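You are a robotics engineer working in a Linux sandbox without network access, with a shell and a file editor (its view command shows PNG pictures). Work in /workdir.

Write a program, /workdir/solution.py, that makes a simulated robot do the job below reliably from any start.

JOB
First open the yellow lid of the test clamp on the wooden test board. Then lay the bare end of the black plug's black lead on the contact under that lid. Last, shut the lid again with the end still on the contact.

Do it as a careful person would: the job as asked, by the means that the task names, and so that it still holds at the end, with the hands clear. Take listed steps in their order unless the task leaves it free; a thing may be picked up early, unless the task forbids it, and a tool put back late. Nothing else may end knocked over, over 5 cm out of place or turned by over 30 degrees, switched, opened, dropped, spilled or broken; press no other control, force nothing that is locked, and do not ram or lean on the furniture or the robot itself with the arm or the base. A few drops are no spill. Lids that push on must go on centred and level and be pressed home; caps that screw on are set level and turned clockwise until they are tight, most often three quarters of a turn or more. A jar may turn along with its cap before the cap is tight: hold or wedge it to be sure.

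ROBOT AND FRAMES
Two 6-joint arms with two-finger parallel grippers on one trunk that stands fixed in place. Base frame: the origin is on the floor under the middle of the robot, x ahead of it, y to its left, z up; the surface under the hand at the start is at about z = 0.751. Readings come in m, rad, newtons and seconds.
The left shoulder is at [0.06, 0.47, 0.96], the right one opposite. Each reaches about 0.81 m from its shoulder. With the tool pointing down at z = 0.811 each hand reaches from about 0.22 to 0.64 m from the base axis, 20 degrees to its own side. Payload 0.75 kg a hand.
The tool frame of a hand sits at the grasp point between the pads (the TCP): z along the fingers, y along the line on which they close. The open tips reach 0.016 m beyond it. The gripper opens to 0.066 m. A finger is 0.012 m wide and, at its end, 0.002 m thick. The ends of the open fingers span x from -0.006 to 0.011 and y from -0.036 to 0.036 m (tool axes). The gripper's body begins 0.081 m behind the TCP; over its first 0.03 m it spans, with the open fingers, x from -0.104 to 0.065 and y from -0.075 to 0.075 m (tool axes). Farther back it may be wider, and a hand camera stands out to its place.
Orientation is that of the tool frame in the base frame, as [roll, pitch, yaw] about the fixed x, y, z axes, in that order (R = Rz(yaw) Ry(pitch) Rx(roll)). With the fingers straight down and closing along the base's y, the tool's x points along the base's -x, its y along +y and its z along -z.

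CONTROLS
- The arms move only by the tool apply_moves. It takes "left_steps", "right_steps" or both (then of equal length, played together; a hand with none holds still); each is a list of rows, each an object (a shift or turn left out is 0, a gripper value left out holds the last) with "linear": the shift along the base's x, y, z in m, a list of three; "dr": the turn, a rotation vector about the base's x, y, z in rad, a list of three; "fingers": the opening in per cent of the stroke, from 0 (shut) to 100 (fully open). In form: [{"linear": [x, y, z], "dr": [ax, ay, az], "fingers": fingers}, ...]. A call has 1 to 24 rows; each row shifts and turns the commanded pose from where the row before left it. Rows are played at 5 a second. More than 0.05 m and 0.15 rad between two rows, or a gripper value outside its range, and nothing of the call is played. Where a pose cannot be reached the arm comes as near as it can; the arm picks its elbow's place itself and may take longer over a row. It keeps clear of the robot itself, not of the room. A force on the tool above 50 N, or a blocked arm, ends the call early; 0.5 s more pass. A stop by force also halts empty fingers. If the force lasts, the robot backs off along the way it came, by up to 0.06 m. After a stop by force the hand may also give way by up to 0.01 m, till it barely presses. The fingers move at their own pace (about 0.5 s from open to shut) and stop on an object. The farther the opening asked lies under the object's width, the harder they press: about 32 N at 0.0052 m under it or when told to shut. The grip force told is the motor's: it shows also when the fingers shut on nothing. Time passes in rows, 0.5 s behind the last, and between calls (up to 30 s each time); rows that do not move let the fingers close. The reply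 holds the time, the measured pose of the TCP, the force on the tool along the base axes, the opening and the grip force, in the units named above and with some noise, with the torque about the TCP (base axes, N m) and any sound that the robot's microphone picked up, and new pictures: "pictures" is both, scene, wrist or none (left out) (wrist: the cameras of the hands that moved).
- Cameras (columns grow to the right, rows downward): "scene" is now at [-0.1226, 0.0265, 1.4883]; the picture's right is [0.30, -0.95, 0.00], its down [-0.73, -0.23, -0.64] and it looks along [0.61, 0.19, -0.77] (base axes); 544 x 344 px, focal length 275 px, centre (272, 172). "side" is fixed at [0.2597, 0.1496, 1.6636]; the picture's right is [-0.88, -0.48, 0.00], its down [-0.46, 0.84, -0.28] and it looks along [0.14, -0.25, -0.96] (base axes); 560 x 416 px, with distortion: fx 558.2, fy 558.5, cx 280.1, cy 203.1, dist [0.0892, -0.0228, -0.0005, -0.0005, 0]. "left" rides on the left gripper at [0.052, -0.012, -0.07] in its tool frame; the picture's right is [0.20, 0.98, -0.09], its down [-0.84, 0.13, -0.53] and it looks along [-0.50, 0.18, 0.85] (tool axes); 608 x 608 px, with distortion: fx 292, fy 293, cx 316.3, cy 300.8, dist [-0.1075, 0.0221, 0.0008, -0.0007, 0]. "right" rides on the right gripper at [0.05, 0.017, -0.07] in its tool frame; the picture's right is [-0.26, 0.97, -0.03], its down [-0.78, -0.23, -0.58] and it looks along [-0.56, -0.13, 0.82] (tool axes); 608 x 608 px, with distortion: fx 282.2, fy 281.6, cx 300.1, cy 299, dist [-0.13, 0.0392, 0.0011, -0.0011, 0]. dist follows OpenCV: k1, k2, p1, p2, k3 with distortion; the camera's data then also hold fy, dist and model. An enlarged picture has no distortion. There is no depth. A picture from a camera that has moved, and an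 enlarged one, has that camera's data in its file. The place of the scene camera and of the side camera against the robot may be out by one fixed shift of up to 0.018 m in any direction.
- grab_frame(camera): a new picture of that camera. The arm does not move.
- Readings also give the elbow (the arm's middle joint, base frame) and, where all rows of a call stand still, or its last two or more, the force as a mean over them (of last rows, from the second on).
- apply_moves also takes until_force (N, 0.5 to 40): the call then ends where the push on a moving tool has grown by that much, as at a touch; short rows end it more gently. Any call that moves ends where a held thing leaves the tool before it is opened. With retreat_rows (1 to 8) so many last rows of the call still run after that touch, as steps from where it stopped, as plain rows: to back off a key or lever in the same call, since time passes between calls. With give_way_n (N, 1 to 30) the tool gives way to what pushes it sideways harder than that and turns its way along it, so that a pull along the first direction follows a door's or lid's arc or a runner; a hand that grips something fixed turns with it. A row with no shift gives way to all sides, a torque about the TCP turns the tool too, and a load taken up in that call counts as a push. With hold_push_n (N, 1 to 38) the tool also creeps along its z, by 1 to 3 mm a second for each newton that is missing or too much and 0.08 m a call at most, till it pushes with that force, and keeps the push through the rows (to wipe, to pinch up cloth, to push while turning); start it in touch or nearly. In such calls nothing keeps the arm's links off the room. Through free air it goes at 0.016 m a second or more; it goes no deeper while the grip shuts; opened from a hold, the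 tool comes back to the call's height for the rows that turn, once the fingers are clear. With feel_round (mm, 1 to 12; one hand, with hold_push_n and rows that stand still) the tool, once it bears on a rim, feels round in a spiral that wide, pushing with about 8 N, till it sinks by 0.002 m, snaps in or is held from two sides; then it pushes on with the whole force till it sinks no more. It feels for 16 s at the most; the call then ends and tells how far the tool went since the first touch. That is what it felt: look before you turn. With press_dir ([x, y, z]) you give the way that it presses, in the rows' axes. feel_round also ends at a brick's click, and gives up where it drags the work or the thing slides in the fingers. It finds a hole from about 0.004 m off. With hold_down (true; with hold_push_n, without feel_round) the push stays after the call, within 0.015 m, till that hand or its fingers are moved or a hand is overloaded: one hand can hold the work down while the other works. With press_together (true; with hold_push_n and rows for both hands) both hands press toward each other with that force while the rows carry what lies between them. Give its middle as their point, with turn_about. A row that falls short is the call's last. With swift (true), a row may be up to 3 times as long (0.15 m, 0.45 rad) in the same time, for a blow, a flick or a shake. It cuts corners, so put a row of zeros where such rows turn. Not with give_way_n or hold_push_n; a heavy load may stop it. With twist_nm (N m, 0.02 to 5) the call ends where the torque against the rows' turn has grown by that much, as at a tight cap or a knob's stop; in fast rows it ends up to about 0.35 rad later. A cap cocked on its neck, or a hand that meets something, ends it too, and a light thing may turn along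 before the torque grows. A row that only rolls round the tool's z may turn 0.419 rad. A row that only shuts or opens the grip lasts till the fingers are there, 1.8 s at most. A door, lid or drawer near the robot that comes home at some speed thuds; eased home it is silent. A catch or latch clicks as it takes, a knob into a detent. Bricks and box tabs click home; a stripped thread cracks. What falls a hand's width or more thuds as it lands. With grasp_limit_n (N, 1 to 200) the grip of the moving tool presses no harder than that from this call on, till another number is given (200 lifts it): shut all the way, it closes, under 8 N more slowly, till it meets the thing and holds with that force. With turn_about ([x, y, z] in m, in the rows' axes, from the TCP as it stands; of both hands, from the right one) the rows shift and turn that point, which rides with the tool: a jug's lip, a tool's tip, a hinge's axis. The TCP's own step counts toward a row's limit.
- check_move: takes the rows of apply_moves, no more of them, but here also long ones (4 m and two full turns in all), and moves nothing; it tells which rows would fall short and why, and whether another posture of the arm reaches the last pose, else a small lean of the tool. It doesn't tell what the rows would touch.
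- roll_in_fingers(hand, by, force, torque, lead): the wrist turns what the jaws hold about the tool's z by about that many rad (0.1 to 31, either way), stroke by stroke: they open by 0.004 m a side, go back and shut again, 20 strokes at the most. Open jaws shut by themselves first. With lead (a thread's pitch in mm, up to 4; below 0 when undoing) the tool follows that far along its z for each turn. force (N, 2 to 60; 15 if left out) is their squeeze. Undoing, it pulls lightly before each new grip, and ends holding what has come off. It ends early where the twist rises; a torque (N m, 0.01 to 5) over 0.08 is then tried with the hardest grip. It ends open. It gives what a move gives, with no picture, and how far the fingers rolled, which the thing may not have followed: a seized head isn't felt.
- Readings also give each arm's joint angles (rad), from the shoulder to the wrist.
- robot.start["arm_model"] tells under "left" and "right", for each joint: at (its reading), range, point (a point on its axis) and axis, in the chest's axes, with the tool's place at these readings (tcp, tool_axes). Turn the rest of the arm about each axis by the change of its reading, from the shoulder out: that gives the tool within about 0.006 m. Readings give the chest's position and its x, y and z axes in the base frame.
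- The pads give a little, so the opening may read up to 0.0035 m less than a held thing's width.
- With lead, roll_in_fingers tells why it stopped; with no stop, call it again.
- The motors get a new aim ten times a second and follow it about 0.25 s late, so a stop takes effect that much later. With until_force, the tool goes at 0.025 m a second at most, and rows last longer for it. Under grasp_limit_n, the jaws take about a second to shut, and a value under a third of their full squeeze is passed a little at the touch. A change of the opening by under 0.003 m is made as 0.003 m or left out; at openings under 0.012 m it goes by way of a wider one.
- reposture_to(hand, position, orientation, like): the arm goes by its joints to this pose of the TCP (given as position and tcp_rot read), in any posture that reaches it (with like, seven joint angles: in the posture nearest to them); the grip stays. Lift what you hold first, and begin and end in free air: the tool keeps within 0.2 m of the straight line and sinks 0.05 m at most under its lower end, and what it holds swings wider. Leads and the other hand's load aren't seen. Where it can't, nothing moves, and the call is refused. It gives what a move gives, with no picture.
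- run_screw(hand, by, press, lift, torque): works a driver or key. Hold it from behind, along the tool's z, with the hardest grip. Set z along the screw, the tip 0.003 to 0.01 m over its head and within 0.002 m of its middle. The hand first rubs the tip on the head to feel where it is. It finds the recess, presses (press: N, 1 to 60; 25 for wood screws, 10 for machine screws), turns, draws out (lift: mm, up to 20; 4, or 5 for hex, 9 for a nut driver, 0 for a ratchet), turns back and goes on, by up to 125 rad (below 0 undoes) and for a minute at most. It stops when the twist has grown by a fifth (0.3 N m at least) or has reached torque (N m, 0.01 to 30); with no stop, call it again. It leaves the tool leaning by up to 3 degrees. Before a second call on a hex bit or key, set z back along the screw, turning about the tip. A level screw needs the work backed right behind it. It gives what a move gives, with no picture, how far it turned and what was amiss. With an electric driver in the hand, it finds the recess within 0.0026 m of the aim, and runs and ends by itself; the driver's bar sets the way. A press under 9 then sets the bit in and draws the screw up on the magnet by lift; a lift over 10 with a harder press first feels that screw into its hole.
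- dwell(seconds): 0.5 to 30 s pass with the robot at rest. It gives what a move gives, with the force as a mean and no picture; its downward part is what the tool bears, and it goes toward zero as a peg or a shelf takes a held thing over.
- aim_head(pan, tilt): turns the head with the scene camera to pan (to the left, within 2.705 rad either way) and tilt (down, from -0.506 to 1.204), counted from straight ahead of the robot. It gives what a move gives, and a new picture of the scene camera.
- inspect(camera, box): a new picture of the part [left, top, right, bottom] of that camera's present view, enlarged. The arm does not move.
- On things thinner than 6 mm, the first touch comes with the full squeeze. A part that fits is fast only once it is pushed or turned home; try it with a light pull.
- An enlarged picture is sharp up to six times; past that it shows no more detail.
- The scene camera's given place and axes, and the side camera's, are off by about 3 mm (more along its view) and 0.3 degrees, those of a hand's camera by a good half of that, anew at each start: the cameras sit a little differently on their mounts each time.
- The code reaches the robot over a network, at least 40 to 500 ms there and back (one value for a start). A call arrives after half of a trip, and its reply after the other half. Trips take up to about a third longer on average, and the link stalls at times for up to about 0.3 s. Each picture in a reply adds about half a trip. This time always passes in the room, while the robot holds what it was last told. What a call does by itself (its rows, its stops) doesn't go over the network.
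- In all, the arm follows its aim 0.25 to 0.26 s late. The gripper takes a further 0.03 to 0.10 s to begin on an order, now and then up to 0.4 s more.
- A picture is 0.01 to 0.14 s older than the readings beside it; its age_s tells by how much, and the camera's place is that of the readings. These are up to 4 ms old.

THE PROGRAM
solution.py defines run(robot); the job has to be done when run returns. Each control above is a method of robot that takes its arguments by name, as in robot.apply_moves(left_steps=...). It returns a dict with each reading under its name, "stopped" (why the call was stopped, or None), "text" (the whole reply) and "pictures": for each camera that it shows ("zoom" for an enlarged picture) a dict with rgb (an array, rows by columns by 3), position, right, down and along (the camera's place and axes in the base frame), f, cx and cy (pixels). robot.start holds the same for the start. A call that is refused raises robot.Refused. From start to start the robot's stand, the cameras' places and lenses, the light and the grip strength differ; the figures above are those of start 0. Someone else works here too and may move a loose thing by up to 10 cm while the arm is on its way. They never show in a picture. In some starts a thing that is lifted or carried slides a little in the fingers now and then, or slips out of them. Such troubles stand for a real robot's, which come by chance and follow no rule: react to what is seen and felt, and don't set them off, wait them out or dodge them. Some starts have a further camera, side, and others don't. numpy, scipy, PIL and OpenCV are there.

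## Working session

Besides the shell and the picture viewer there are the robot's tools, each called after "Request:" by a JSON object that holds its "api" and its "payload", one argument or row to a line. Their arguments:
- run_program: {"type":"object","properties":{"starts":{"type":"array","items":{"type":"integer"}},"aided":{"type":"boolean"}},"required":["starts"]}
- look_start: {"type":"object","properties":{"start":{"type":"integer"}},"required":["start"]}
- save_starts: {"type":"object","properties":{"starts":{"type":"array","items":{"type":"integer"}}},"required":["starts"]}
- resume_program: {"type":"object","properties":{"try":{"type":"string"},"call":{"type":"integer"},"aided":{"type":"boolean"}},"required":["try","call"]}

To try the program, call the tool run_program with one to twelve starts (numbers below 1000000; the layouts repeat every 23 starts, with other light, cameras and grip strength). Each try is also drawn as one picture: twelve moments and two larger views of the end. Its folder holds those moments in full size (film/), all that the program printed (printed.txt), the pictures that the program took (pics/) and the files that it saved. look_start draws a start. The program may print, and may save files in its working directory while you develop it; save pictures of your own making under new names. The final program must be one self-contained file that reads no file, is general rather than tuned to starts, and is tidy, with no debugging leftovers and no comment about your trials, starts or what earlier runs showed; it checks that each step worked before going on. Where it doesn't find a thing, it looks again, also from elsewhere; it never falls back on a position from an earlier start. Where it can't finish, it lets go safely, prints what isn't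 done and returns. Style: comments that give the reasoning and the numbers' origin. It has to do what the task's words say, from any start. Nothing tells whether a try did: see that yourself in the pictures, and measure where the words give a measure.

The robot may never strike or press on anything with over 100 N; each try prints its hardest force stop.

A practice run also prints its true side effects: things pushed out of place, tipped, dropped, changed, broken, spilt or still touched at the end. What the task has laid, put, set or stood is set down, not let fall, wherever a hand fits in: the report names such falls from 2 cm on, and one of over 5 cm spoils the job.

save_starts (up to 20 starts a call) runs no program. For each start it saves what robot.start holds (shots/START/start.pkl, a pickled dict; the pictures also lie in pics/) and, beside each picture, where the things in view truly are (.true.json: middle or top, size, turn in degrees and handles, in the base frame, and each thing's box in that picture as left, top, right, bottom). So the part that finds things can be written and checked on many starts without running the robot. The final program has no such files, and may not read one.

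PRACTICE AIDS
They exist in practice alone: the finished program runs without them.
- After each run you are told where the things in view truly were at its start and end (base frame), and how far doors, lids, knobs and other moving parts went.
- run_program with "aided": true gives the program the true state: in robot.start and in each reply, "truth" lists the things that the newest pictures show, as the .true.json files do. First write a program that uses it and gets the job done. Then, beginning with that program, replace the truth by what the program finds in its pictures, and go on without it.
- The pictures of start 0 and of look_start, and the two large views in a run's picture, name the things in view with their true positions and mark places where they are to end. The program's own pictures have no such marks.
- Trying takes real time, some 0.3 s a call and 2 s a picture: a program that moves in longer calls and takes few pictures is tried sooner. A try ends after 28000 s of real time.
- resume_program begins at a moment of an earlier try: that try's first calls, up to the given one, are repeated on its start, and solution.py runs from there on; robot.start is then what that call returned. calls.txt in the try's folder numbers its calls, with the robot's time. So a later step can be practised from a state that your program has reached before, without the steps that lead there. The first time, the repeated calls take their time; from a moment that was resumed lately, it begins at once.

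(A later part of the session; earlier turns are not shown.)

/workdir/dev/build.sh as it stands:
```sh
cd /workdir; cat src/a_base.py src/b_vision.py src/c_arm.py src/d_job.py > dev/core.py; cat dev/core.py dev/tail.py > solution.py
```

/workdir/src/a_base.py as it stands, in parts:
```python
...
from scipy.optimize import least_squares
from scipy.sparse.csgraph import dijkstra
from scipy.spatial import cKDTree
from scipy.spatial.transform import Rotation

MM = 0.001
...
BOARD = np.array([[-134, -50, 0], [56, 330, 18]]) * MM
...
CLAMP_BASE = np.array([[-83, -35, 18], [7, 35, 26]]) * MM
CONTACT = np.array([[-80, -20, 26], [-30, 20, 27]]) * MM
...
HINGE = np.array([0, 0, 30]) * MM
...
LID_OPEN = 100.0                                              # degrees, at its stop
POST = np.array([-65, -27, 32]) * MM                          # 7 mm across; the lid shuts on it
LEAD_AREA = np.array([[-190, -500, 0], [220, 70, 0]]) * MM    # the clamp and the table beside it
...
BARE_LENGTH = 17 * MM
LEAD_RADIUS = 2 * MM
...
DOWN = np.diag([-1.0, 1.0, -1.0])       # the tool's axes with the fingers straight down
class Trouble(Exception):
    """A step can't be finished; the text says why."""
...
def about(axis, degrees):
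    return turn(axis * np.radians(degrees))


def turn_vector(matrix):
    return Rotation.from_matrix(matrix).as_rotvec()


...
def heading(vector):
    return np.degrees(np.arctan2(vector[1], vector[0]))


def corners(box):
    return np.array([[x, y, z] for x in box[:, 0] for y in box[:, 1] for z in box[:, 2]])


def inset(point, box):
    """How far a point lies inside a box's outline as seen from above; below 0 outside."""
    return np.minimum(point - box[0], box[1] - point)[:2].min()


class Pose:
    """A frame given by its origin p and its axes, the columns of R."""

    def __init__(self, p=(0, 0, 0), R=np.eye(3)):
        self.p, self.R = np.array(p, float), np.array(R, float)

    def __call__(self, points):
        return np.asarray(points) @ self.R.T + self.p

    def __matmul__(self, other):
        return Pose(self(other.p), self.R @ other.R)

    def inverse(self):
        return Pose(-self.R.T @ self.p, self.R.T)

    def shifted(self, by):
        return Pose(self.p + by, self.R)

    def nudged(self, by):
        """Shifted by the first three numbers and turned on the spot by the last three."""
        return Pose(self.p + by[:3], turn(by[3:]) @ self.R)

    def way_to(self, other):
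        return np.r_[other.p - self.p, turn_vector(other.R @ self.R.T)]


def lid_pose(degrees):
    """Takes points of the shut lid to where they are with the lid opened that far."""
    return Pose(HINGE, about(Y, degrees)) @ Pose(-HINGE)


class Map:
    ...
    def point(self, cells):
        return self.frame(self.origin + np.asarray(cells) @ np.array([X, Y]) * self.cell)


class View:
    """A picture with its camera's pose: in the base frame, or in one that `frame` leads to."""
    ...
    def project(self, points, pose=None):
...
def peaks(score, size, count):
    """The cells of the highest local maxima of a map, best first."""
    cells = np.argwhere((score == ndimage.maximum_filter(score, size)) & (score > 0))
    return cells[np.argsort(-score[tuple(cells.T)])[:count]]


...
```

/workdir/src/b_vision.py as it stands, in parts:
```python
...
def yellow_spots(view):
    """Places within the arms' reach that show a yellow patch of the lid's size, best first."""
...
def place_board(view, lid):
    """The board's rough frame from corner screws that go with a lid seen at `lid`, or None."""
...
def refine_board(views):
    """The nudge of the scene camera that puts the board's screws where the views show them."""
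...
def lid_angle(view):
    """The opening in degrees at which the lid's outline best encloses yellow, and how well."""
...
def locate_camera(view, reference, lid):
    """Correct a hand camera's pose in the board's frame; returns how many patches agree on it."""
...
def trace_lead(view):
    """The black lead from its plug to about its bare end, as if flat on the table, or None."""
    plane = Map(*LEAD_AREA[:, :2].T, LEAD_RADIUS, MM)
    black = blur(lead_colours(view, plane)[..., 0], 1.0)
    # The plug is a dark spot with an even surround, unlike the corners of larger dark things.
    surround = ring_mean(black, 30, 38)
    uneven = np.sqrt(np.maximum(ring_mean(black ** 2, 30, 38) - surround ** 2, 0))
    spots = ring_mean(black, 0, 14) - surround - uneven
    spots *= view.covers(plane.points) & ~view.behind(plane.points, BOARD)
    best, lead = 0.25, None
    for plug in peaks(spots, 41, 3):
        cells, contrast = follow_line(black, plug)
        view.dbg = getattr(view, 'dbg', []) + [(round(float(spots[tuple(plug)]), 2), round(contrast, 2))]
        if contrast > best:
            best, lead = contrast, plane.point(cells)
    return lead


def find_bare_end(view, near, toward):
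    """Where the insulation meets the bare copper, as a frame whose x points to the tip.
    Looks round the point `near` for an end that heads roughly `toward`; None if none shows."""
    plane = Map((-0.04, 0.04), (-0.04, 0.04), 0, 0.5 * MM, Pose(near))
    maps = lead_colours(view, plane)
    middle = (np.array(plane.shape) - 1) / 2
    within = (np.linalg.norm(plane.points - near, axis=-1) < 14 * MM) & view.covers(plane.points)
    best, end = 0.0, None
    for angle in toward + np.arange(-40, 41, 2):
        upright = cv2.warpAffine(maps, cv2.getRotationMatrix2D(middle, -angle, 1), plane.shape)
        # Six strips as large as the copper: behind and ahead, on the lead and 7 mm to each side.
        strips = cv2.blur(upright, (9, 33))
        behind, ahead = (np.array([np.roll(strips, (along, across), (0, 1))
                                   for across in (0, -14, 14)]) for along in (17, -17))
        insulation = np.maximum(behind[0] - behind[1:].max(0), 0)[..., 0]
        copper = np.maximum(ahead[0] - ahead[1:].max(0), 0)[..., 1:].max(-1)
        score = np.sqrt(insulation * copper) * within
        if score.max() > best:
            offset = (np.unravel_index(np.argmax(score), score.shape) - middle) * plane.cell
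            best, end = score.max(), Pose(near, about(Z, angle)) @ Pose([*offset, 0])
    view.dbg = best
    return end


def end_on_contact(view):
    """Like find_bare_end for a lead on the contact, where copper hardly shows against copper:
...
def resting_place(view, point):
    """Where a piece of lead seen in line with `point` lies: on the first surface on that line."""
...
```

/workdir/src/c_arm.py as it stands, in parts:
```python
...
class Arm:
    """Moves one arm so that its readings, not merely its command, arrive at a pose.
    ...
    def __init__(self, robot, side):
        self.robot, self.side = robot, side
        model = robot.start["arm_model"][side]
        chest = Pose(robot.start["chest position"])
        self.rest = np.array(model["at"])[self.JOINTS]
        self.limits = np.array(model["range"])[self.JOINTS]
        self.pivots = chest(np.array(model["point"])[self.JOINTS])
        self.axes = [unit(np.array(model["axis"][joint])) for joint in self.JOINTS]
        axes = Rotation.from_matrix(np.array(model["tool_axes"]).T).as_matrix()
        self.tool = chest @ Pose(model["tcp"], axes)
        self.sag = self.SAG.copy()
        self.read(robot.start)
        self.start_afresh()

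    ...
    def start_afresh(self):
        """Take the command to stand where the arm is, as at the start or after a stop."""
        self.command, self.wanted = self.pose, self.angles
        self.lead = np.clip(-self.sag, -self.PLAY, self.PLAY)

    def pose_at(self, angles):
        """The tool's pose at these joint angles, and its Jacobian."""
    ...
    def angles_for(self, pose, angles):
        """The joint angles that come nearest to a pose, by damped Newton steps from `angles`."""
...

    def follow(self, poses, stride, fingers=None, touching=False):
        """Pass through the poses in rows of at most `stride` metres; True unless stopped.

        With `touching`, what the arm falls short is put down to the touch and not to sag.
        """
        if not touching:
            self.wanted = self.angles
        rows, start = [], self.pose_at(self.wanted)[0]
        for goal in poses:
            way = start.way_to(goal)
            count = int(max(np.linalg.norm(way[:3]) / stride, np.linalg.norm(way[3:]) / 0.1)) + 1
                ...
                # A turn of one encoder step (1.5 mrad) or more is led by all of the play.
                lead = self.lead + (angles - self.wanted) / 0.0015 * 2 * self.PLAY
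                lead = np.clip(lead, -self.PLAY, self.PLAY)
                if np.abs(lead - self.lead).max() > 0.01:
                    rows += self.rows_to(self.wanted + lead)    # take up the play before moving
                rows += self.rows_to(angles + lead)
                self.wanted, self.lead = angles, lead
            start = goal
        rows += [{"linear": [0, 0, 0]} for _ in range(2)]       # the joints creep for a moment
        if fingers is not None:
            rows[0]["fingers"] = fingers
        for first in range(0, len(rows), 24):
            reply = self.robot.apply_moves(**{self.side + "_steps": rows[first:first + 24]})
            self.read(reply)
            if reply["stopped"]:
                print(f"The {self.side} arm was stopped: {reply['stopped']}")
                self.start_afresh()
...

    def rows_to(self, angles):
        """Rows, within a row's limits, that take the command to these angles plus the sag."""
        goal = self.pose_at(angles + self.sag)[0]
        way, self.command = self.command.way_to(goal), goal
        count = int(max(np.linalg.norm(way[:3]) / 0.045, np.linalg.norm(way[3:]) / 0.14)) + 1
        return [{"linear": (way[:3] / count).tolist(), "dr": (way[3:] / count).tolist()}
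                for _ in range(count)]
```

View /tmp/m.png

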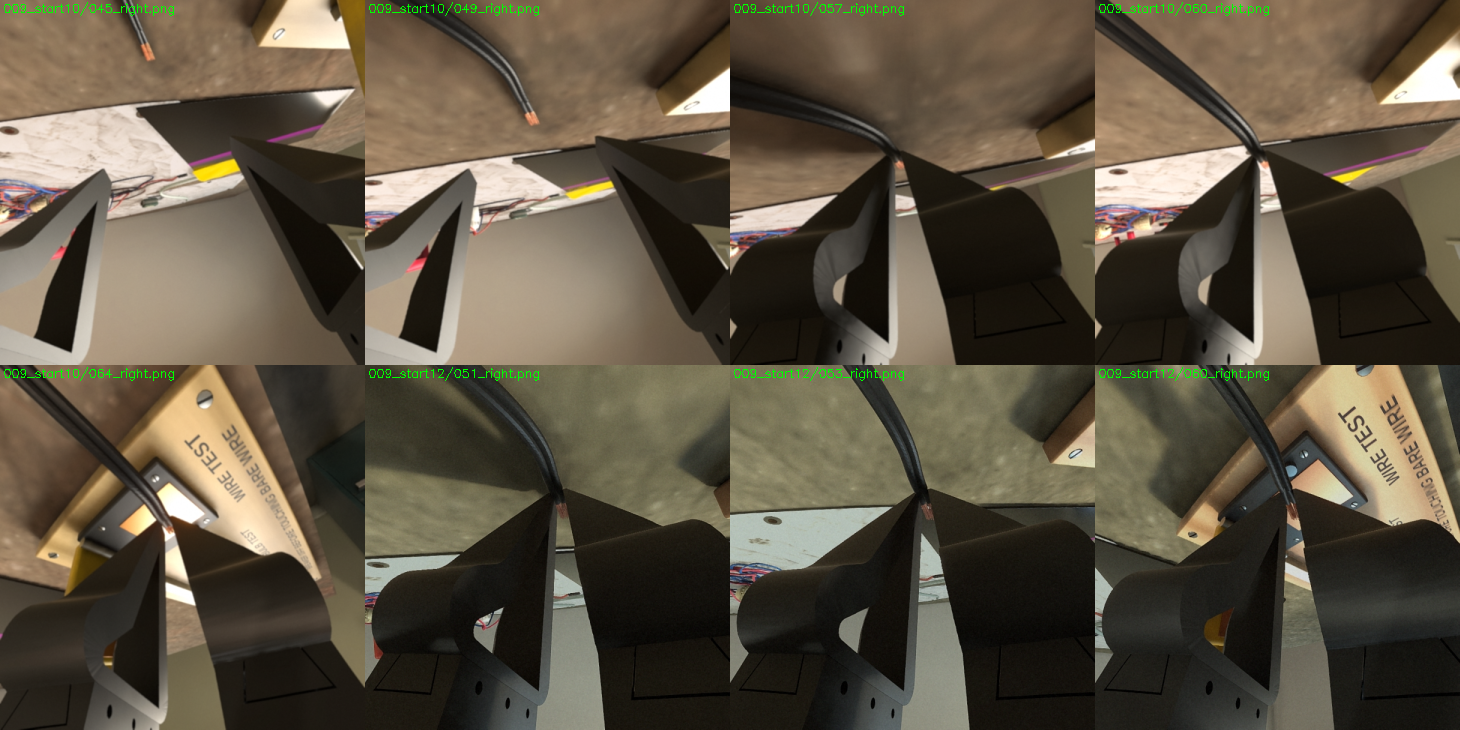

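```bash
cd /workdir && python - <<'E'
s=open('src/b_vision.py').read()
s=s.replace("    view.dbg = best\n","").replace("best, end = 0.0, None","best, end = 0.25, None          # a bare end scores about 0.5, other parts of a lead 0.1")
s=''.join(l for l in s.splitlines(True) if 'view.dbg' not in l)
s=s.replace("best, lead = 0.25, None","best, lead = 0.4, None          # the lead's contrast is about 0.65, a chance path's 0.25")
s=s.replace("for plug in peaks(spots, 41, 3):","for plug in peaks(spots - 0.3, 41, 3):")
open('src/b_vision.py','w').write(s)

s=open('src/c_arm.py').read()
s=s.replace('''        self.limits = np.array(model["range"])[self.JOINTS]
''','''        self.limits = np.array(model["range"])[self.JOINTS]
        self.limits[2, 0] = 0.62          # near 0.5 rad the elbow is straight and would flip over
''')
s=s.replace('''        self.sag = self.SAG.copy()
''','''        self.sag = self.SAG.copy()
        self.clicks = 0
''')
s=s.replace('''    def follow(self, poses, stride, fingers=None, touching=False):
        """Pass through the poses in rows of at most `stride` metres; True unless stopped.
''','''    def reaches(self, pose):
        nearest = self.pose_at(self.angles_for(pose, self.angles))[0]
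        return np.abs(nearest.way_to(pose)).max() < 2 * MM

    def follow(self, poses, stride, touching=False):
        """Pass through the poses in rows of at most `stride` metres.
''')
a,b=s.index('''        rows += [{"linear": [0, 0, 0]} for _ in range(2)]'''),s.index("    def rows_to")
s=s[:a]+'''        self.play(rows)
        if not touching:
            self.sag += np.clip(self.wanted - self.angles, -0.03, 0.03)

    def grip(self, percent):
        self.play([{"fingers": percent}])

    def play(self, rows):
        rows = rows + [{"linear": [0, 0, 0]}] * 2               # the joints creep for a moment
        for first in range(0, len(rows), 24):
            reply = self.robot.apply_moves(**{self.side + "_steps": rows[first:first + 24]})
            self.read(reply)
            self.clicks += "click" in str(reply.get("heard"))
            if reply["stopped"]:
                self.start_afresh()
                raise Trouble(f"The {self.side} arm {reply['stopped']}")

'''+s[b:]
open('src/c_arm.py','w').write(s)
E
cat > src/d_job.py <<'E'
# ---------------------------------------------------------------------------------- the job

def mm(x, y, z):
    return np.array([x, y, z]) * MM


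def lean(yaw, pitch, roll=0):
    """Tool axes with the fingers `pitch` degrees off straight down, toward the heading `yaw`."""
    return about(Z, yaw) @ about(Y, -pitch) @ DOWN @ about(Z, roll)


TIPS = mm(2, 0, 16)          # between the fingers' ends, in the tool's frame
LET_GO = 22                  # per cent: 4 mm to each side of the 6 mm end, so it can't spring far


class Job:
    """The right hand does all three steps. Places are in the board's frame."""

    def __init__(self, robot):
        self.robot, self.arm = robot, Arm(robot, "right")
        self.board = Pose()                       # in the base frame, as the scene camera sees it
        self.wide = self.reference = None         # the scene camera's whole view; one of the clamp
        self.lid = None                           # its opening in degrees
        self.offset, self.twist = np.zeros(3), np.eye(3)    # from the read to the true hand
        self.missed = None                        # where the hand camera didn't find the end
        self.bent = False                         # whether the end has its downward set
        self.laid = None                          # the lead's course with its end on the contact
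        self.done = 0                             # how many of the three steps hold

    # ------------------------------------------------------------------------------ looking

    def enlarge(self, points):
        """An enlarged view of these points by the scene camera."""
        wide = View(self.wide, self.board.inverse())
        pixels = wide.project(points)
        low = np.maximum(pixels.min(0), 0)
        high = np.minimum(pixels.max(0) + 1, wide.rgb.shape[1::-1])
        reply = self.robot.inspect(camera="scene", box=[int(edge) for edge in (*low, *high)])
        return View(reply["pictures"]["zoom"], self.board.inverse())

    def find_board(self):
        """Find the yellow patch that has the board's screws round it, turning the head if need be.
        The head then stays put, so the scene camera's errors are the same in all later views."""
        for pan, tilt in ((-0.1, 0.88), (0.25, 0.95), (-0.45, 0.95), (0.0, 0.7)):
            self.wide = self.robot.aim_head(pan=pan, tilt=tilt)["pictures"]["scene"]
            for spot in yellow_spots(View(self.wide)):
                self.board = Pose()
                whole = self.enlarge(spot + corners([mm(-150, -90, -30), mm(150, 370, -30)]))
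                rough, camera = place_board(whole, spot), whole.pose
                if rough is None:
                    continue
                self.board, whole.pose = rough, rough.inverse() @ camera
                nudge = refine_board([whole, self.enlarge(corners(BOARD + [[-0.02], [0.02]]))])
                if nudge is not None:
                    self.board = camera @ whole.pose.nudged(nudge).inverse()
                    return
        raise Trouble("The test board isn't in sight.")

    def look_at_clamp(self):
        self.reference = self.enlarge(corners([mm(-150, -200, 10), mm(135, 170, 10)]))
        self.lid, contrast = lid_angle(self.reference)
        if contrast < 0.06:                       # the lid's true outline gives 0.15 or more
            raise Trouble("The yellow lid isn't in sight.")

    def find_end(self):
        """The frame of the lead's bare end, wherever it lies."""
        end = end_on_contact(self.reference)
        if end is not None:
            return end
        view = self.enlarge(corners(LEAD_AREA))
        lead = trace_lead(view)
        if lead is None:                          # look again from above, with the hand's camera
            self.move([mm(-20, -200, 200)], lean(10, 5))
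            view = self.locate_hand()
            lead = trace_lead(view)
        if lead is None:
            raise Trouble("The black plug's lead isn't in sight.")
        near, toward = resting_place(view, lead[-1]), heading(lead[-1] - lead[-4])
        # On a black ground only the lead's length tells where it ends; that is good to 5 mm.
        return find_bare_end(view, near, toward) or Pose(near, about(Z, toward))

    def locate_hand(self):
        """Learn from the hand's camera where the hand truly is; returns that camera's view.
        The readings' error changes with the wrist's posture, so each new lean needs this."""
        for _ in range(3):
            picture = self.robot.grab_frame(camera="right")["pictures"]["right"]
            view = View(picture, self.arm.pose.inverse())
            mount, view.pose = view.pose, self.hand() @ view.pose
            # Up to 20 patches agree by chance, and mostly over 100 on the true pose.
            if locate_camera(view, self.reference, self.lid) >= 35:
                true, read = view.pose @ mount.inverse(), self.board.inverse() @ self.arm.pose
                self.offset, self.twist = true.p - read.p, read.R.T @ true.R
                return view
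            hand = self.hand()                    # from farther back, more of the board shows
            self.move([hand(TIPS - mm(0, 0, 35)) + mm(0, 0, 10)], hand.R)
        raise Trouble("The hand's camera doesn't recognise the place.")

    # ------------------------------------------------------------------------------ moving

    def hand(self):
        read = self.board.inverse() @ self.arm.pose
        return Pose(read.p + self.offset, read.R @ self.twist)

    def reading_for(self, point, axes, tip=TIPS):
        """What the arm reads when the point `tip` of the tool truly is at `point`."""
        pose = Pose(point, axes) @ Pose(-tip)
        return self.board @ Pose(pose.p - self.offset, pose.R @ self.twist.T)

    def move(self, points, axes, tip=TIPS, stride=0.02, touching=False):
        """Take `tip` through the points; returns how far it ends off the last of them."""
        self.arm.follow([self.reading_for(point, axes, tip) for point in points], stride, touching)
        return self.hand()(tip) - points[-1]

    def settle(self, point, axes, tip=TIPS):
        """Go to a point as exactly as the joints' friction allows, which is about 2 mm."""
        for _ in range(3):
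            off = np.linalg.norm(self.move([point], axes, tip, stride=0.01))
            if off < 2.5 * MM:
                break
        if off > 8 * MM:
            raise Trouble("The hand doesn't get to where it is sent.")

    def touch_down(self, point, axes):
        """Lower the fingers onto the surface at `point`. Friction swamps the force readings, so
        the touch is told by the hand staying 3 mm above its aim, which takes a few newtons."""
        for height in range(7, -15, -3):
            off = self.move([point + mm(0, 0, height)], axes, stride=0.004, touching=True)
            if height < 3 and off[2] > 3 * MM:
                return

    def holding(self):
        """The end reads 5 mm between the fingers, and the lead behind it 3 mm."""
        return 2 * MM < self.arm.width < 9 * MM

    def carry(self, point, axes):
        self.move([point], axes, stride=0.01)
        if not self.holding():
            raise Trouble("The lead has slipped out of the fingers.")

    def withdraw(self):
        """Set down what is held, back out along the fingers, and clear the scene camera's view."""
        if self.holding():
            self.touch_down(ground_under(self.hand()(TIPS)), self.hand().R)
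            self.arm.grip(LET_GO)
        hand = self.hand()
        back = hand(TIPS - mm(0, 0, 45))
        self.move([back], hand.R, stride=0.01)
        self.move([back + mm(-20, -40, 70)], hand.R)
        self.move([mm(-60, -300, 330)], lean(30, 10), stride=0.03)
        self.arm.grip(100)

    # ------------------------------------------------------------------------------ the steps

    def open_lid(self):
        """Hook the lower of the two open fingers under the tab and lead it round the hinge."""
        # Leaning 50 degrees, the finger fits under the tab and the hand clears the board.
        axes, tip = lean(20, 50, -90), mm(2, 33, 16)
        self.move([mm(-140, -20, 130)], axes, tip)
        self.move([mm(-130, 0, 90)], axes, tip)
        self.locate_hand()
        # 10 mm in from the tab's end, halfway between it and the board.
        under = lid_pose(self.lid)(mm(-87, 0, 27))
        self.settle(under + mm(-30, 0, 8), axes, tip)
        self.locate_hand()
        self.settle(under + mm(-20, 0, 0), axes, tip)
        self.move([under], axes, tip, stride=0.005, touching=True)
        # The lid runs up to 4 degrees ahead of the finger and must not be driven into its stop.
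        arc = [lid_pose(angle)(mm(-87, 0, 37)) for angle in np.linspace(self.lid, LID_OPEN - 4, 18)]
        self.move(arc, axes, tip, stride=0.006, touching=True)

    def lid_is_open(self):
        return self.lid >= 82                     # less would leave the hand too little room

    def pick_up(self, end):
        """Take the lead by the stiff sleeve just behind the copper."""
        # At 38 degrees the hand's camera still clears the table, and bringing the hand upright
        # later points the end down.
        axes = lean(heading(end.R[:, 0]), 38)
        self.move([end(mm(-20, 0, 110))], axes)
        self.locate_hand()
        self.settle(end(mm(-6, 0, 45)), axes)
        view = self.locate_hand()
        # Someone may have moved the lead meanwhile. If the scene camera has found it at the same
        # place twice, or it lies on the clamp where it hardly shows, that view is trusted.
        seen = find_bare_end(view, end.p, heading(end.R[:, 0]))
        again = self.missed is not None and np.linalg.norm(self.missed - end.p) < 8 * MM
        on_clamp = inset(end.p, CLAMP_BASE) > -10 * MM
        if seen is None and not (again or on_clamp):
            self.missed = end.p
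            raise Trouble("The bare end isn't where it was.")
        spot = ground_under((end if on_clamp else seen or end)(mm(-6, 0, 0)))
        self.arm.grip(35)                         # 8 mm of room on each side of the sleeve
        self.settle(spot + mm(0, 0, 18), axes)
        self.touch_down(spot, axes)
        self.arm.grip(0)
        if not self.holding():
            raise Trouble("The fingers have missed the lead.")

    def lay_end(self):
        """Carry the end to the contact, low and with the plug trailing, and set it down there."""
        self.pick_up(self.find_end())
        hand = self.hand()
        self.carry(hand(TIPS) * [1, 1, 0] + mm(-8, -12, 50), hand.R)
        if not self.bent:
            # The stiff lead climbs 26 mm to the clamp, so its end would stick up off the contact.
            # Bent down by about 50 degrees, it keeps just enough of a set to lie flat. This is
            # done in front of the board, where the hand's bracket clears the bulb and the lid.
            place = mm(-95, -115, 50)
            pitch = next((pitch for pitch in range(-10, 20, 3)
                          if self.arm.reaches(self.reading_for(place, lean(70, pitch)))), 20)
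            self.carry(place, lean(70, pitch))
            self.bent = True
        # Heading 50 degrees, the lead keeps its own curve and doesn't spring aside when let go.
        # It passes 11 mm from the post, and the copper comes to lie on the contact's middle.
        axes, spot = lean(50, 22), mm(-63, -7, 27)
        self.carry(spot + mm(-10, -18, 33), axes)
        self.locate_hand()
        self.settle(spot + mm(0, 0, 18), axes)
        self.touch_down(spot, axes)
        self.arm.grip(LET_GO)

    def end_is_laid(self):
        """Whether all of the copper is well inside the contact and the lead clears the post."""
        view = self.enlarge(corners(CLAMP_BASE + [[-0.02], [0.02]]))
        end = end_on_contact(view)
        if end is None:
            return False
        margin = min(inset(end.p, CONTACT), inset(end(BARE_LENGTH * X), CONTACT))
        post = end.inverse()(resting_place(view, POST + LEAD_RADIUS * Z))
        self.laid = trace_lead(self.enlarge(corners(LEAD_AREA)))
        return margin > 5 * MM and abs(post[1]) > 4 * MM

    def shut_lid(self):
        """Slide the open fingers over the lid from the side, lead it down and press it home."""
        # Leaning 45 degrees away from the bulb; the far finger's lowest corner does the pushing.
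        axes, tip = lean(85, 45), mm(10, -33, 16)
        self.move([mm(0, -85, 130)], axes, tip)
        self.locate_hand()
        # The finger comes in 30 mm behind the lid and pushes 66 mm from the hinge.
        self.settle(lid_pose(self.lid)(mm(-66, -60, 72)), axes, tip)
        self.move([lid_pose(self.lid)(mm(-66, -15, 72))], axes, tip, stride=0.01)
        clicks = self.arm.clicks
        arc = [lid_pose(angle)(mm(-66, -15, 42)) for angle in np.linspace(self.lid, 8, 16)]
        self.move(arc, axes, tip, stride=0.006, touching=True)
        # The arm gives about 1 mm a newton, so the last depth is enough for the stiffest catch.
        for depth in range(4, 37, 4):
            self.move([mm(-66, -15, 42 - depth)], axes, tip, stride=0.003, touching=True)
            if self.arm.clicks > clicks:
                break
        self.move([mm(-66, -15, 50)], axes, tip, stride=0.006, touching=True)

    def lid_is_shut(self):
        return self.lid <= 2                      # the angle is measured to about a degree

    def lead_has_stayed(self):
        """The shut lid hides the end; it is still in place if the rest of the lead is."""
        lead = trace_lead(self.enlarge(corners(LEAD_AREA)))
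        if lead is None or self.laid is None:
            return False
        outside = [inset(point, CLAMP_BASE) < -25 * MM for point in self.laid]
        return np.linalg.norm(lead - self.laid, axis=1)[outside].max() < 10 * MM

    def attempt(self, step, worked, tries):
        """Do a step until a look from the scene camera shows that it has worked."""
        for _ in range(tries):
            try:
                step()
            except Trouble as trouble:
                print(trouble)
            self.withdraw()
            self.look_at_clamp()
            if worked():
                return True
        return False

    def work(self):
        # Both hands first go up and outward, out of the scene camera's view of the table.
        Arm(self.robot, "left").follow([Pose([0.28, 0.36, 1.12], DOWN)], 0.04)
        self.arm.follow([Pose([0.3, -0.36, 1.12], DOWN)], 0.04)
        self.find_board()
        self.look_at_clamp()
        for _ in range(3):                        # a lead that jams the lid or moves is laid anew
            self.done = 0
            if not self.attempt(self.open_lid, self.lid_is_open, 4):
                raise Trouble("The lid doesn't open.")
            self.done = 1
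            if not self.attempt(self.lay_end, self.end_is_laid, 8):
                raise Trouble("The bare end doesn't come to lie on the contact.")
            self.done = 2
            if self.attempt(self.shut_lid, self.lid_is_shut, 3) and self.lead_has_stayed():
                return
        raise Trouble("The lid doesn't shut with the lead in place.")


def run(robot):
    job = Job(robot)
    try:
        job.work()
        print("Done: the lid is shut, with the bare end on the contact under it.")
    except (Trouble, robot.Refused) as trouble:
        steps = ["opening the lid", "laying the bare end on the contact", "shutting the lid on it"]
        print(f"{trouble} Not done: {', '.join(steps[job.done:])}.")
        if job.holding():
            job.arm.grip(LET_GO)
E
python - <<'E'
s=open('src/a_base.py').read()
s=s.replace('''    return np.array([[x, y, z] for x in box[:, 0] for y in box[:, 1] for z in box[:, 2]])
''','''    xs, ys, zs = np.transpose(box)
    return np.array([[x, y, z] for x in xs for y in ys for z in zs])
''')
s=s.replace('''class Pose:''','''def ground_under(point):
    """The point of the table, the board or the clamp that lies under this one."""
    tops = [box[1, 2] for box in (BOARD, CLAMP_BASE, CONTACT) if inset(point, box) > 0]
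    return np.r_[point[:2], max(tops, default=0)]


class Pose:''',1)
s=s.replace("from scipy.sparse.csgraph import dijkstra\nfrom scipy.spatial import cKDTree\n","")
open('src/a_base.py','w').write(s)
E
cat > dev/tail.py <<'E'


class Spy:
    def __init__(s,robot):
        s.robot=robot;s.start=robot.start;s.Refused=robot.Refused;s.log=[('start',{},{k:v for k,v in robot.start.items() if k!='pictures'})];s.T={};s.B=None;s.out=[];s.F=0;s.see(robot.start)
    def see(s,r):
        if 'right_force' in r: s.r=r;s.F=max(s.F,np.linalg.norm(r['right_force']))
        if r.get('heard'): s.say('heard',r['heard'])
        if r.get('stopped'): s.say('STOP',r['stopped'])
        for t in r.get('truth') or []: s.T[t['name']]=t
        if s.B is None and 'test clamp contact' in s.T: s.B=Pose(np.array(s.T['test clamp lid']['pivot'])-HINGE,about(Z,s.T['test clamp contact']['yaw']+90)).inverse()
    def say(s,*a): s.out.append('#%d '%(len(s.log)-1)+' '.join(map(str,a)))
    def note(s):
        o='w%.1f F%s'%(s.r['right_gripper_width']*1000,np.round(s.r['right_force']).astype(int))
        if s.B and 'black lead end' in s.T:
            e=s.T['black lead end']
            o+=' lid %s end %s %d %s'%(s.T['test clamp lid']['now'],(s.B(e['centre'])*1000).round().astype(int),e['yaw']+heading(s.B.R[:,0]),e['tilt'])
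            if 'black plug lead' in s.T:
                c=np.array(s.T['black plug lead']['corners']);c=c[np.argmin(np.linalg.norm(c-e['centre'],axis=1))];o+=' rear %d'%round(s.B(c)[2]*1000)
        return o
    def __getattr__(s,n):
        def f(**k):
            r=getattr(s.robot,n)(**k);s.log.append((n,k,r));s.see(r);return r
        return f
_run=run
def run(robot):
    import pickle
    spy=Spy(robot);G=globals();counts=[]
    def P(e): return e and '%s %d'%((e.p/MM).round(),heading(e.R[:,0]))
    def wrap(o,n,fmt,loud=False):
        f=o[n] if o is G else getattr(o,n)
        def g(*a,**k):
            r=f(*a,**k);t=fmt(r,*a);spy.say(n,t)
            if loud: print(spy.out[-1])
            return r
        o.__setitem__(n,g) if o is G else setattr(o,n,g)
    wrap(Job,'move',lambda r,j,p,*a:'%s off %s %s'%((p[-1]/MM).round(),(r/MM).round(1),spy.note()))
    wrap(Arm,'grip',lambda r,*a:spy.note())
    wrap(Job,'locate_hand',lambda r,j:'%s %s'%((j.offset/MM).round(1),np.degrees(turn_vector(j.twist)).round(1)))
    wrap(G,'locate_camera',lambda r,*a:counts.append(r) or r)
    wrap(G,'lid_angle',lambda r,*a:'%.1f %.2f'%r)
    wrap(G,'follow_line',lambda r,*a:'%s %.2f'%(r[0][[0,-1]].round().tolist(),r[1]))
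    for n in('find_bare_end','end_on_contact'): wrap(G,n,lambda r,*a:P(r))
    for n in('lid_is_open','end_is_laid','lid_is_shut','lead_has_stayed'): wrap(Job,n,lambda r,j:'%s lid %s %s'%(r,j.lid,spy.note()))
    if 'hook' in G: hook(spy)
    try: _run(spy)
    finally:
        spy.say('counts',counts,'Fmax %d'%spy.F)
        open('dbg.txt','w').write('\n'.join(spy.out)+'\n');pickle.dump(spy.log,open('log.pkl','wb'))
E
cat > dev/sum.sh <<'E'
for d in runs/$1_start*; do echo "== $d"; grep -E 'STOP|heard|lid_is_open|end_is_laid|lead_has|counts|None|is_shut False|HOOK' $d/dbg.txt | grep -v 'end_on_contact None' | sed -E 's/ w[0-9.]+ F\[[^]]*\]//; s/ +/ /g' | cut -c1-140 | tr '\n' ';'; echo; done
E
sh dev/build.sh; python -c "import solution"; df -h /workdir | tail -1; du -sh runs
```

```text
/dev/vda        252G  2.2G   79G   3% /
634M	runs
```

Request:
{"api": "run_program", "payload": {
  "starts": [24,26,28,34,39,43],
  "aided": true
}}

```text
start 24: the program ran to its end; ended at 636 s after 311 calls; force stops 9, the hardest at 50 N; side effects: none; picture: runs/010_start24/film.png
truly, at the start (base frame, m): test clamp lid middle [0.46, 0.04, 0.798], turned to 14.6 degrees (shut 0.0, open 100.0); black lead end middle [0.581, -0.082, 0.753], turned 26.0 degrees; test clamp contact top [0.444, 0.039, 0.778], turned -84.0 degrees; blackened bulb middle [0.451, 0.15, 0.84], turned -84.0 degrees; breaker switch middle [0.427, 0.318, 0.82], turned to -28.0 degrees (shut -28.0, open 28.0); black plug lead middle [0.508, -0.172, 0.754]; black plug middle [0.484, -0.3, 0.758], turned -174.0 degrees; white lead end middle [0.435, 0.426, 0.753], turned -92.0 degrees; white plug middle [0.375, 0.463, 0.758], turned -174.0 degrees
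truly, at the end (base frame, m): test clamp lid middle [0.457, 0.04, 0.789], turned to 2.5 degrees (shut 0.0, open 100.0); black lead end middle [0.441, 0.038, 0.781], turned 52.0 degrees; test clamp contact top [0.444, 0.039, 0.778], turned -84.0 degrees; black plug middle [0.457, -0.197, 0.758], turned -149.0 degrees; breaker switch middle [0.427, 0.318, 0.82], turned to -28.0 degrees (shut -28.0, open 28.0); black plug lead middle [0.419, -0.072, 0.764]; blackened bulb middle [0.451, 0.15, 0.84], turned -84.0 degrees; white plug middle [0.375, 0.463, 0.758], turned -174.0 degrees; white lead end middle [0.435, 0.426, 0.753], turned -92.0 degrees; white plug lead middle [0.409, 0.54, 0.754]
truly, parts that move: test clamp lid turns from 0 (shut) to 100 (open) degrees: 14.6 at the start, 2 to 95.2 on the way, 2.5 at the end; breaker switch turns from -28 (shut) to 28 (open) degrees: -28 at the start, -28 to -28 on the way, -28 at the end
The right arm stopped in row 4 (right hand): the force on the tool passed its limit at 50 N (the readings are from after the stop); the commanded pose is now the measured one
The right arm stopped in row 3 (right hand): the force on the tool passed its limit at 50 N (the readings are from after the stop); the commanded pose is now the measured one
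The right arm stopped in row 3 (right hand): the force on the tool passed its limit at 50 N (the readings are from after the stop); the commanded pose is now the measured one
The right arm stopped in row 3 (right hand): the force on the tool passed its limit at 50 N (the readings are from after the stop); the commanded pose is now the measured one
The right arm stopped in row 3 (right hand): the force on the tool passed its limit at 50 N (the readings are from after the stop); the commanded pose is now the measured one
The right arm stopped in row 3 (right hand): the force on the tool passed its limit at 50 N (the readings are from after the stop); the commanded pose is now the measured one
The right arm stopped in row 4 (right hand): the force on the tool passed its limit at 50 N (the readings are from after the stop); the commanded pose is now the measured one
The right arm stopped in row 4 (right hand): the force on the tool passed its limit at 50 N (the readings are from after the stop); the commanded pose is now the measured one
The right arm stopped in row 4 (right hand): the force on the tool passed its limit at 50 N (the readings are from after the stop); the commanded pose is now the measured one
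The lid doesn't shut with the lead in place. Not done: shutting the lid on it.

start 26: the program ran to its end; ended at 136 s after 68 calls; force stops 0; side effects: none; picture: runs/010_start26/film.png
truly, at the start (base frame, m): test clamp lid middle [0.457, 0.032, 0.795], turned to -0.0 degrees (shut 0.0, open 100.0); black lead end middle [0.584, -0.087, 0.76], turned 27.0 degrees; test clamp contact top [0.445, 0.03, 0.785], turned -83.0 degrees; blackened bulb middle [0.448, 0.142, 0.847], turned -83.0 degrees; black plug lead middle [0.514, -0.178, 0.761]; black plug middle [0.493, -0.307, 0.765], turned -173.0 degrees; breaker switch middle [0.42, 0.309, 0.828], turned to -28.0 degrees (shut -28.0, open 28.0); white lead end middle [0.426, 0.417, 0.76], turned -91.0 degrees; white plug middle [0.365, 0.453, 0.765], turned -173.0 degrees
truly, at the end (base frame, m): test clamp lid middle [0.457, 0.032, 0.795], turned to 0.1 degrees (shut 0.0, open 100.0); black lead end middle [0.44, 0.029, 0.787], turned 55.0 degrees; test clamp contact top [0.445, 0.03, 0.785], turned -83.0 degrees; black plug middle [0.455, -0.209, 0.765], turned -151.0 degrees; breaker switch middle [0.42, 0.309, 0.828], turned to -28.0 degrees (shut -28.0, open 28.0); black plug lead middle [0.42, -0.083, 0.772]; white plug middle [0.365, 0.453, 0.765], turned -173.0 degrees; blackened bulb middle [0.448, 0.142, 0.847], turned -83.0 degrees; white lead end middle [0.426, 0.417, 0.76], turned -91.0 degrees; white plug lead middle [0.396, 0.531, 0.761]
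truly, parts that move: test clamp lid turns from 0 (shut) to 100 (open) degrees: -0 at the start, -0 to 97.8 on the way, 0.1 at the end; breaker switch turns from -28 (shut) to 28 (open) degrees: -28 at the start, -28 to -28 on the way, -28 at the end
Done: the lid is shut, with the bare end on the contact under it.

start 28: the program ran to its end; ended at 159 s after 68 calls; force stops 0; side effects: none; picture: runs/010_start28/film.png
truly, at the start (base frame, m): test clamp lid middle [0.513, -0.06, 0.794], turned to 13.7 degrees (shut 0.0, open 100.0); black lead end middle [0.623, -0.191, 0.749], turned 21.0 degrees; test clamp contact top [0.497, -0.061, 0.775], turned -89.0 degrees; blackened bulb middle [0.512, 0.05, 0.837], turned -89.0 degrees; black plug lead middle [0.544, -0.275, 0.751]; black plug middle [0.51, -0.401, 0.755], turned -179.0 degrees; breaker switch middle [0.502, 0.219, 0.817], turned to -28.0 degrees (shut -28.0, open 28.0)
truly, at the end (base frame, m): test clamp lid middle [0.51, -0.06, 0.784], turned to 0.1 degrees (shut 0.0, open 100.0); black lead end middle [0.492, -0.061, 0.776], turned 49.0 degrees; test clamp contact top [0.497, -0.061, 0.775], turned -89.0 degrees; black plug middle [0.484, -0.299, 0.755], turned -157.0 degrees; black plug lead middle [0.461, -0.17, 0.761]; breaker switch middle [0.502, 0.219, 0.817], turned to -28.0 degrees (shut -28.0, open 28.0); white plug middle [0.461, 0.368, 0.755], turned -179.0 degrees
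truly, parts that move: test clamp lid turns from 0 (shut) to 100 (open) degrees: 13.7 at the start, 0.1 to 93.8 on the way, 0.1 at the end; breaker switch turns from -28 (shut) to 28 (open) degrees: -28 at the start, -28 to -28 on the way, -28 at the end
Done: the lid is shut, with the bare end on the contact under it.

start 34: the program ran to its end; ended at 142 s after 68 calls; force stops 0; side effects: none; picture: runs/010_start34/film.png
truly, at the start (base frame, m): test clamp lid middle [0.448, -0.103, 0.791], turned to -0.0 degrees (shut 0.0, open 100.0); black lead end middle [0.544, -0.248, 0.756], turned 14.0 degrees; test clamp contact top [0.436, -0.101, 0.781], turned -96.0 degrees; blackened bulb middle [0.465, 0.006, 0.843], turned -96.0 degrees; breaker switch middle [0.477, 0.176, 0.823], turned to -28.0 degrees (shut -28.0, open 28.0); black plug lead middle [0.454, -0.32, 0.757]; black plug middle [0.404, -0.441, 0.761], turned 174.0 degrees; white lead end middle [0.507, 0.279, 0.756], turned -104.0 degrees; white plug middle [0.456, 0.328, 0.761], turned 174.0 degrees
truly, at the end (base frame, m): test clamp lid middle [0.448, -0.103, 0.791], turned to 0.1 degrees (shut 0.0, open 100.0); black lead end middle [0.428, -0.099, 0.783], turned 42.0 degrees; test clamp contact top [0.436, -0.101, 0.781], turned -96.0 degrees; black plug middle [0.39, -0.335, 0.761], turned -166.0 degrees; black plug lead middle [0.385, -0.203, 0.767]; breaker switch middle [0.477, 0.176, 0.823], turned to -28.0 degrees (shut -28.0, open 28.0); white plug middle [0.456, 0.328, 0.761], turned 174.0 degrees; white plug lead middle [0.505, 0.396, 0.757]
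truly, parts that move: test clamp lid turns from 0 (shut) to 100 (open) degrees: -0 at the start, -0 to 96.9 on the way, 0.1 at the end; breaker switch turns from -28 (shut) to 28 (open) degrees: -28 at the start, -28 to -28 on the way, -28 at the end
Done: the lid is shut, with the bare end on the contact under it.

start 39: the program ran to its end; ended at 129 s after 65 calls; force stops 0; side effects: none; picture: runs/010_start39/film.png
truly, at the start (base frame, m): test clamp lid middle [0.466, 0.02, 0.789], turned to 14.8 degrees (shut 0.0, open 100.0); black lead end middle [0.585, -0.103, 0.743], turned 25.0 degrees; test clamp contact top [0.45, 0.019, 0.768], turned -85.0 degrees; blackened bulb middle [0.458, 0.13, 0.83], turned -85.0 degrees; breaker switch middle [0.437, 0.299, 0.81], turned to -28.0 degrees (shut -28.0, open 28.0); black plug lead middle [0.512, -0.192, 0.744]; white lead end middle [0.446, 0.406, 0.743], turned -93.0 degrees; black plug middle [0.486, -0.32, 0.748], turned -175.0 degrees; white plug middle [0.387, 0.444, 0.748], turned -175.0 degrees; white plug lead middle [0.421, 0.521, 0.744]
truly, at the end (base frame, m): test clamp lid middle [0.463, 0.02, 0.779], turned to 0.7 degrees (shut 0.0, open 100.0); black lead end middle [0.446, 0.02, 0.77], turned 55.0 degrees; test clamp contact top [0.45, 0.019, 0.768], turned -85.0 degrees; black plug middle [0.456, -0.22, 0.748], turned -155.0 degrees; breaker switch middle [0.437, 0.299, 0.81], turned to -28.0 degrees (shut -28.0, open 28.0); black plug lead middle [0.425, -0.092, 0.755]; white plug middle [0.387, 0.444, 0.748], turned -175.0 degrees; blackened bulb middle [0.458, 0.13, 0.83], turned -85.0 degrees; white lead end middle [0.446, 0.406, 0.743], turned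 -93.0 degrees; white plug lead middle [0.421, 0.521, 0.744]
truly, parts that move: test clamp lid turns from 0 (shut) to 100 (open) degrees: 14.8 at the start, 0.4 to 98.1 on the way, 0.7 at the end; breaker switch turns from -28 (shut) to 28 (open) degrees: -28 at the start, -28 to -28 on the way, -28 at the end
Done: the lid is shut, with the bare end on the contact under it.

start 43: the program ran to its end; ended at 131 s after 66 calls; force stops 0; side effects: none; picture: runs/010_start43/film.png
truly, at the start (base frame, m): test clamp lid middle [0.416, -0.072, 0.802], turned to 15.8 degrees (shut 0.0, open 100.0); black lead end middle [0.51, -0.215, 0.756], turned 15.0 degrees; test clamp contact top [0.4, -0.071, 0.781], turned -96.0 degrees; blackened bulb middle [0.428, 0.037, 0.843], turned -96.0 degrees; breaker switch middle [0.437, 0.207, 0.824], turned to -28.0 degrees (shut -28.0, open 28.0); black plug lead middle [0.422, -0.289, 0.757]; black plug middle [0.373, -0.411, 0.761], turned 174.0 degrees; white plug middle [0.414, 0.359, 0.761], turned 174.0 degrees
truly, at the end (base frame, m): test clamp lid middle [0.412, -0.072, 0.791], turned to 0.1 degrees (shut 0.0, open 100.0); black lead end middle [0.395, -0.072, 0.783], turned 40.0 degrees; test clamp contact top [0.4, -0.071, 0.781], turned -96.0 degrees; black plug middle [0.359, -0.305, 0.761], turned -161.0 degrees; breaker switch middle [0.437, 0.207, 0.824], turned to -28.0 degrees (shut -28.0, open 28.0); black plug lead middle [0.35, -0.175, 0.768]; white plug middle [0.414, 0.359, 0.761], turned 174.0 degrees; white plug lead middle [0.462, 0.428, 0.757]
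truly, parts that move: test clamp lid turns from 0 (shut) to 100 (open) degrees: 15.8 at the start, 0.1 to 96.6 on the way, 0.1 at the end; breaker switch turns from -28 (shut) to 28 (open) degrees: -28 at the start, -28 to -28 on the way, -28 at the end
Done: the lid is shut, with the bare end on the contact under it.
```

```bash
cd /workdir && sh dev/sum.sh 010
```

```text
== runs/010_start24
#21 lid_is_open True lid 91.5 lid 92.6 end [ 68 -134 2] 20 0 rear 2;#50 end_is_laid True lid 91.5 lid 92.6 end [-60 0 30] 49 3 rear 30;#64 STOP stopped in row 4 (right hand): the force on the tool passed its limit at 50 N (the readings are from after the stop); the commanded;#69 lid_is_shut False lid 3.5 lid 2.5 end [-60 0 30] 49 3 rear 29;#83 STOP stopped in row 3 (right hand): the force on the tool passed its limit at 50 N (the readings are from after the stop); the commanded;#88 lid_is_shut False lid 3.5 lid 2.5 end [-60 0 30] 49 3 rear 29;#102 STOP stopped in row 3 (right hand): the force on the tool passed its limit at 50 N (the readings are from after the stop); the commande;#107 lid_is_shut False lid 3.5 lid 2.5 end [-60 0 30] 49 3 rear 29;#122 lid_is_open True lid 93.0 lid 94.4 end [-60 0 30] 49 3 rear 30;#149 end_is_laid True lid 93.0 lid 94.4 end [-59 2 30] 48 3 rear 29;#165 STOP stopped in row 3 (right hand): the force on the tool passed its limit at 50 N (the readings are from after the stop); the commande;#170 lid_is_shut False lid 3.5 lid 2.5 end [-59 2 30] 48 3 rear 29;#185 STOP stopped in row 3 (right hand): the force on the tool passed its limit at 50 N (the readings are from after the stop); the commande;#190 lid_is_shut False lid 3.5 lid 2.5 end [-59 2 30] 48 3 rear 29;#205 STOP stopped in row 3 (right hand): the force on the tool passed its limit at 50 N (the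 readings are from after the stop); the commande;#210 lid_is_shut False lid 3.5 lid 2.5 end [-59 2 30] 48 3 rear 29;#224 lid_is_open True lid 88.0 lid 89.3 end [-59 2 30] 48 3 rear 29;#251 end_is_laid True lid 88.0 lid 89.3 end [-58 0 30] 46 3 rear 29;#266 STOP stopped in row 4 (right hand): the force on the tool passed its limit at 50 N (the readings are from after the stop); the commande;#271 lid_is_shut False lid 3.5 lid 2.5 end [-58 0 30] 46 3 rear 29;#286 STOP stopped in row 4 (right hand): the force on the tool passed its limit at 50 N (the readings are from after the stop); the commande;#291 lid_is_shut False lid 3.5 lid 2.5 end [-58 0 30] 46 3 rear 29;#306 STOP stopped in row 4 (right hand): the force on the tool passed its limit at 50 N (the readings are from after the stop); the commande;#311 lid_is_shut False lid 3.5 lid 2.5 end [-58 0 30] 46 3 rear 29;#311 counts [402, 339, 149, 135, 357, 252, 296, 294, 412, 333, 342, 301, 360, 254, 309, 301, 421, 330, 338, 291, 361, 279, 302, 317] Fmax 49;
== runs/010_start26
#21 lid_is_open True lid 92.5 lid 94.0 end [ 69 -133 2] 20 0 rear 2;#49 end_is_laid True lid 92.5 lid 94.0 end [-60 -1 32] 48 5 rear 31;#61 heard click;#68 lead_has_stayed True lid 1.0 lid 0.1 end [-60 -1 29] 48 0 rear 29;#68 counts [444, 402, 162, 132, 376, 332] Fmax 30;
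== runs/010_start28
#21 lid_is_open True lid 89.0 lid 89.8 end [ 69 -132 1] 20 0 rear 2;#49 end_is_laid True lid 89.0 lid 89.8 end [-60 0 30] 48 2 rear 29;#61 heard click;#68 lead_has_stayed True lid 0.5 lid 0.1 end [-60 0 28] 48 0 rear 28;#68 counts [373, 362, 137, 124, 247, 291] Fmax 36;
== runs/010_start34
#21 lid_is_open True lid 92.5 lid 93.6 end [ 68 -134 2] 20 0 rear 2;#51 end_is_laid True lid 92.5 lid 93.6 end [-63 2 31] 47 5 rear 30;#61 heard click;#68 lead_has_stayed True lid 1.0 lid 0.1 end [-63 2 29] 48 0 rear 29;#68 counts [252, 366, 126, 106, 338, 292] Fmax 26;
== runs/010_start39
#22 lid_is_open True lid 95.0 lid 96.3 end [ 69 -133 2] 20 0 rear 2;#50 end_is_laid True lid 95.0 lid 96.3 end [-59 1 31] 49 3 rear 30;#58 heard click;#65 lead_has_stayed True lid 1.5 lid 0.7 end [-59 1 29] 50 0 rear 29;#65 counts [346, 359, 138, 119, 371, 313] Fmax 32;
== runs/010_start43
#20 lid_is_open True lid 92.5 lid 94.3 end [ 69 -132 2] 21 0 rear 2;#50 end_is_laid True lid 92.5 lid 94.3 end [-60 -2 31] 46 5 rear 30;#59 heard click;#66 lead_has_stayed True lid 1.0 lid 0.1 end [-60 -2 29] 46 0 rear 29;#66 counts [396, 351, 139, 114, 276, 309] Fmax 26;
```

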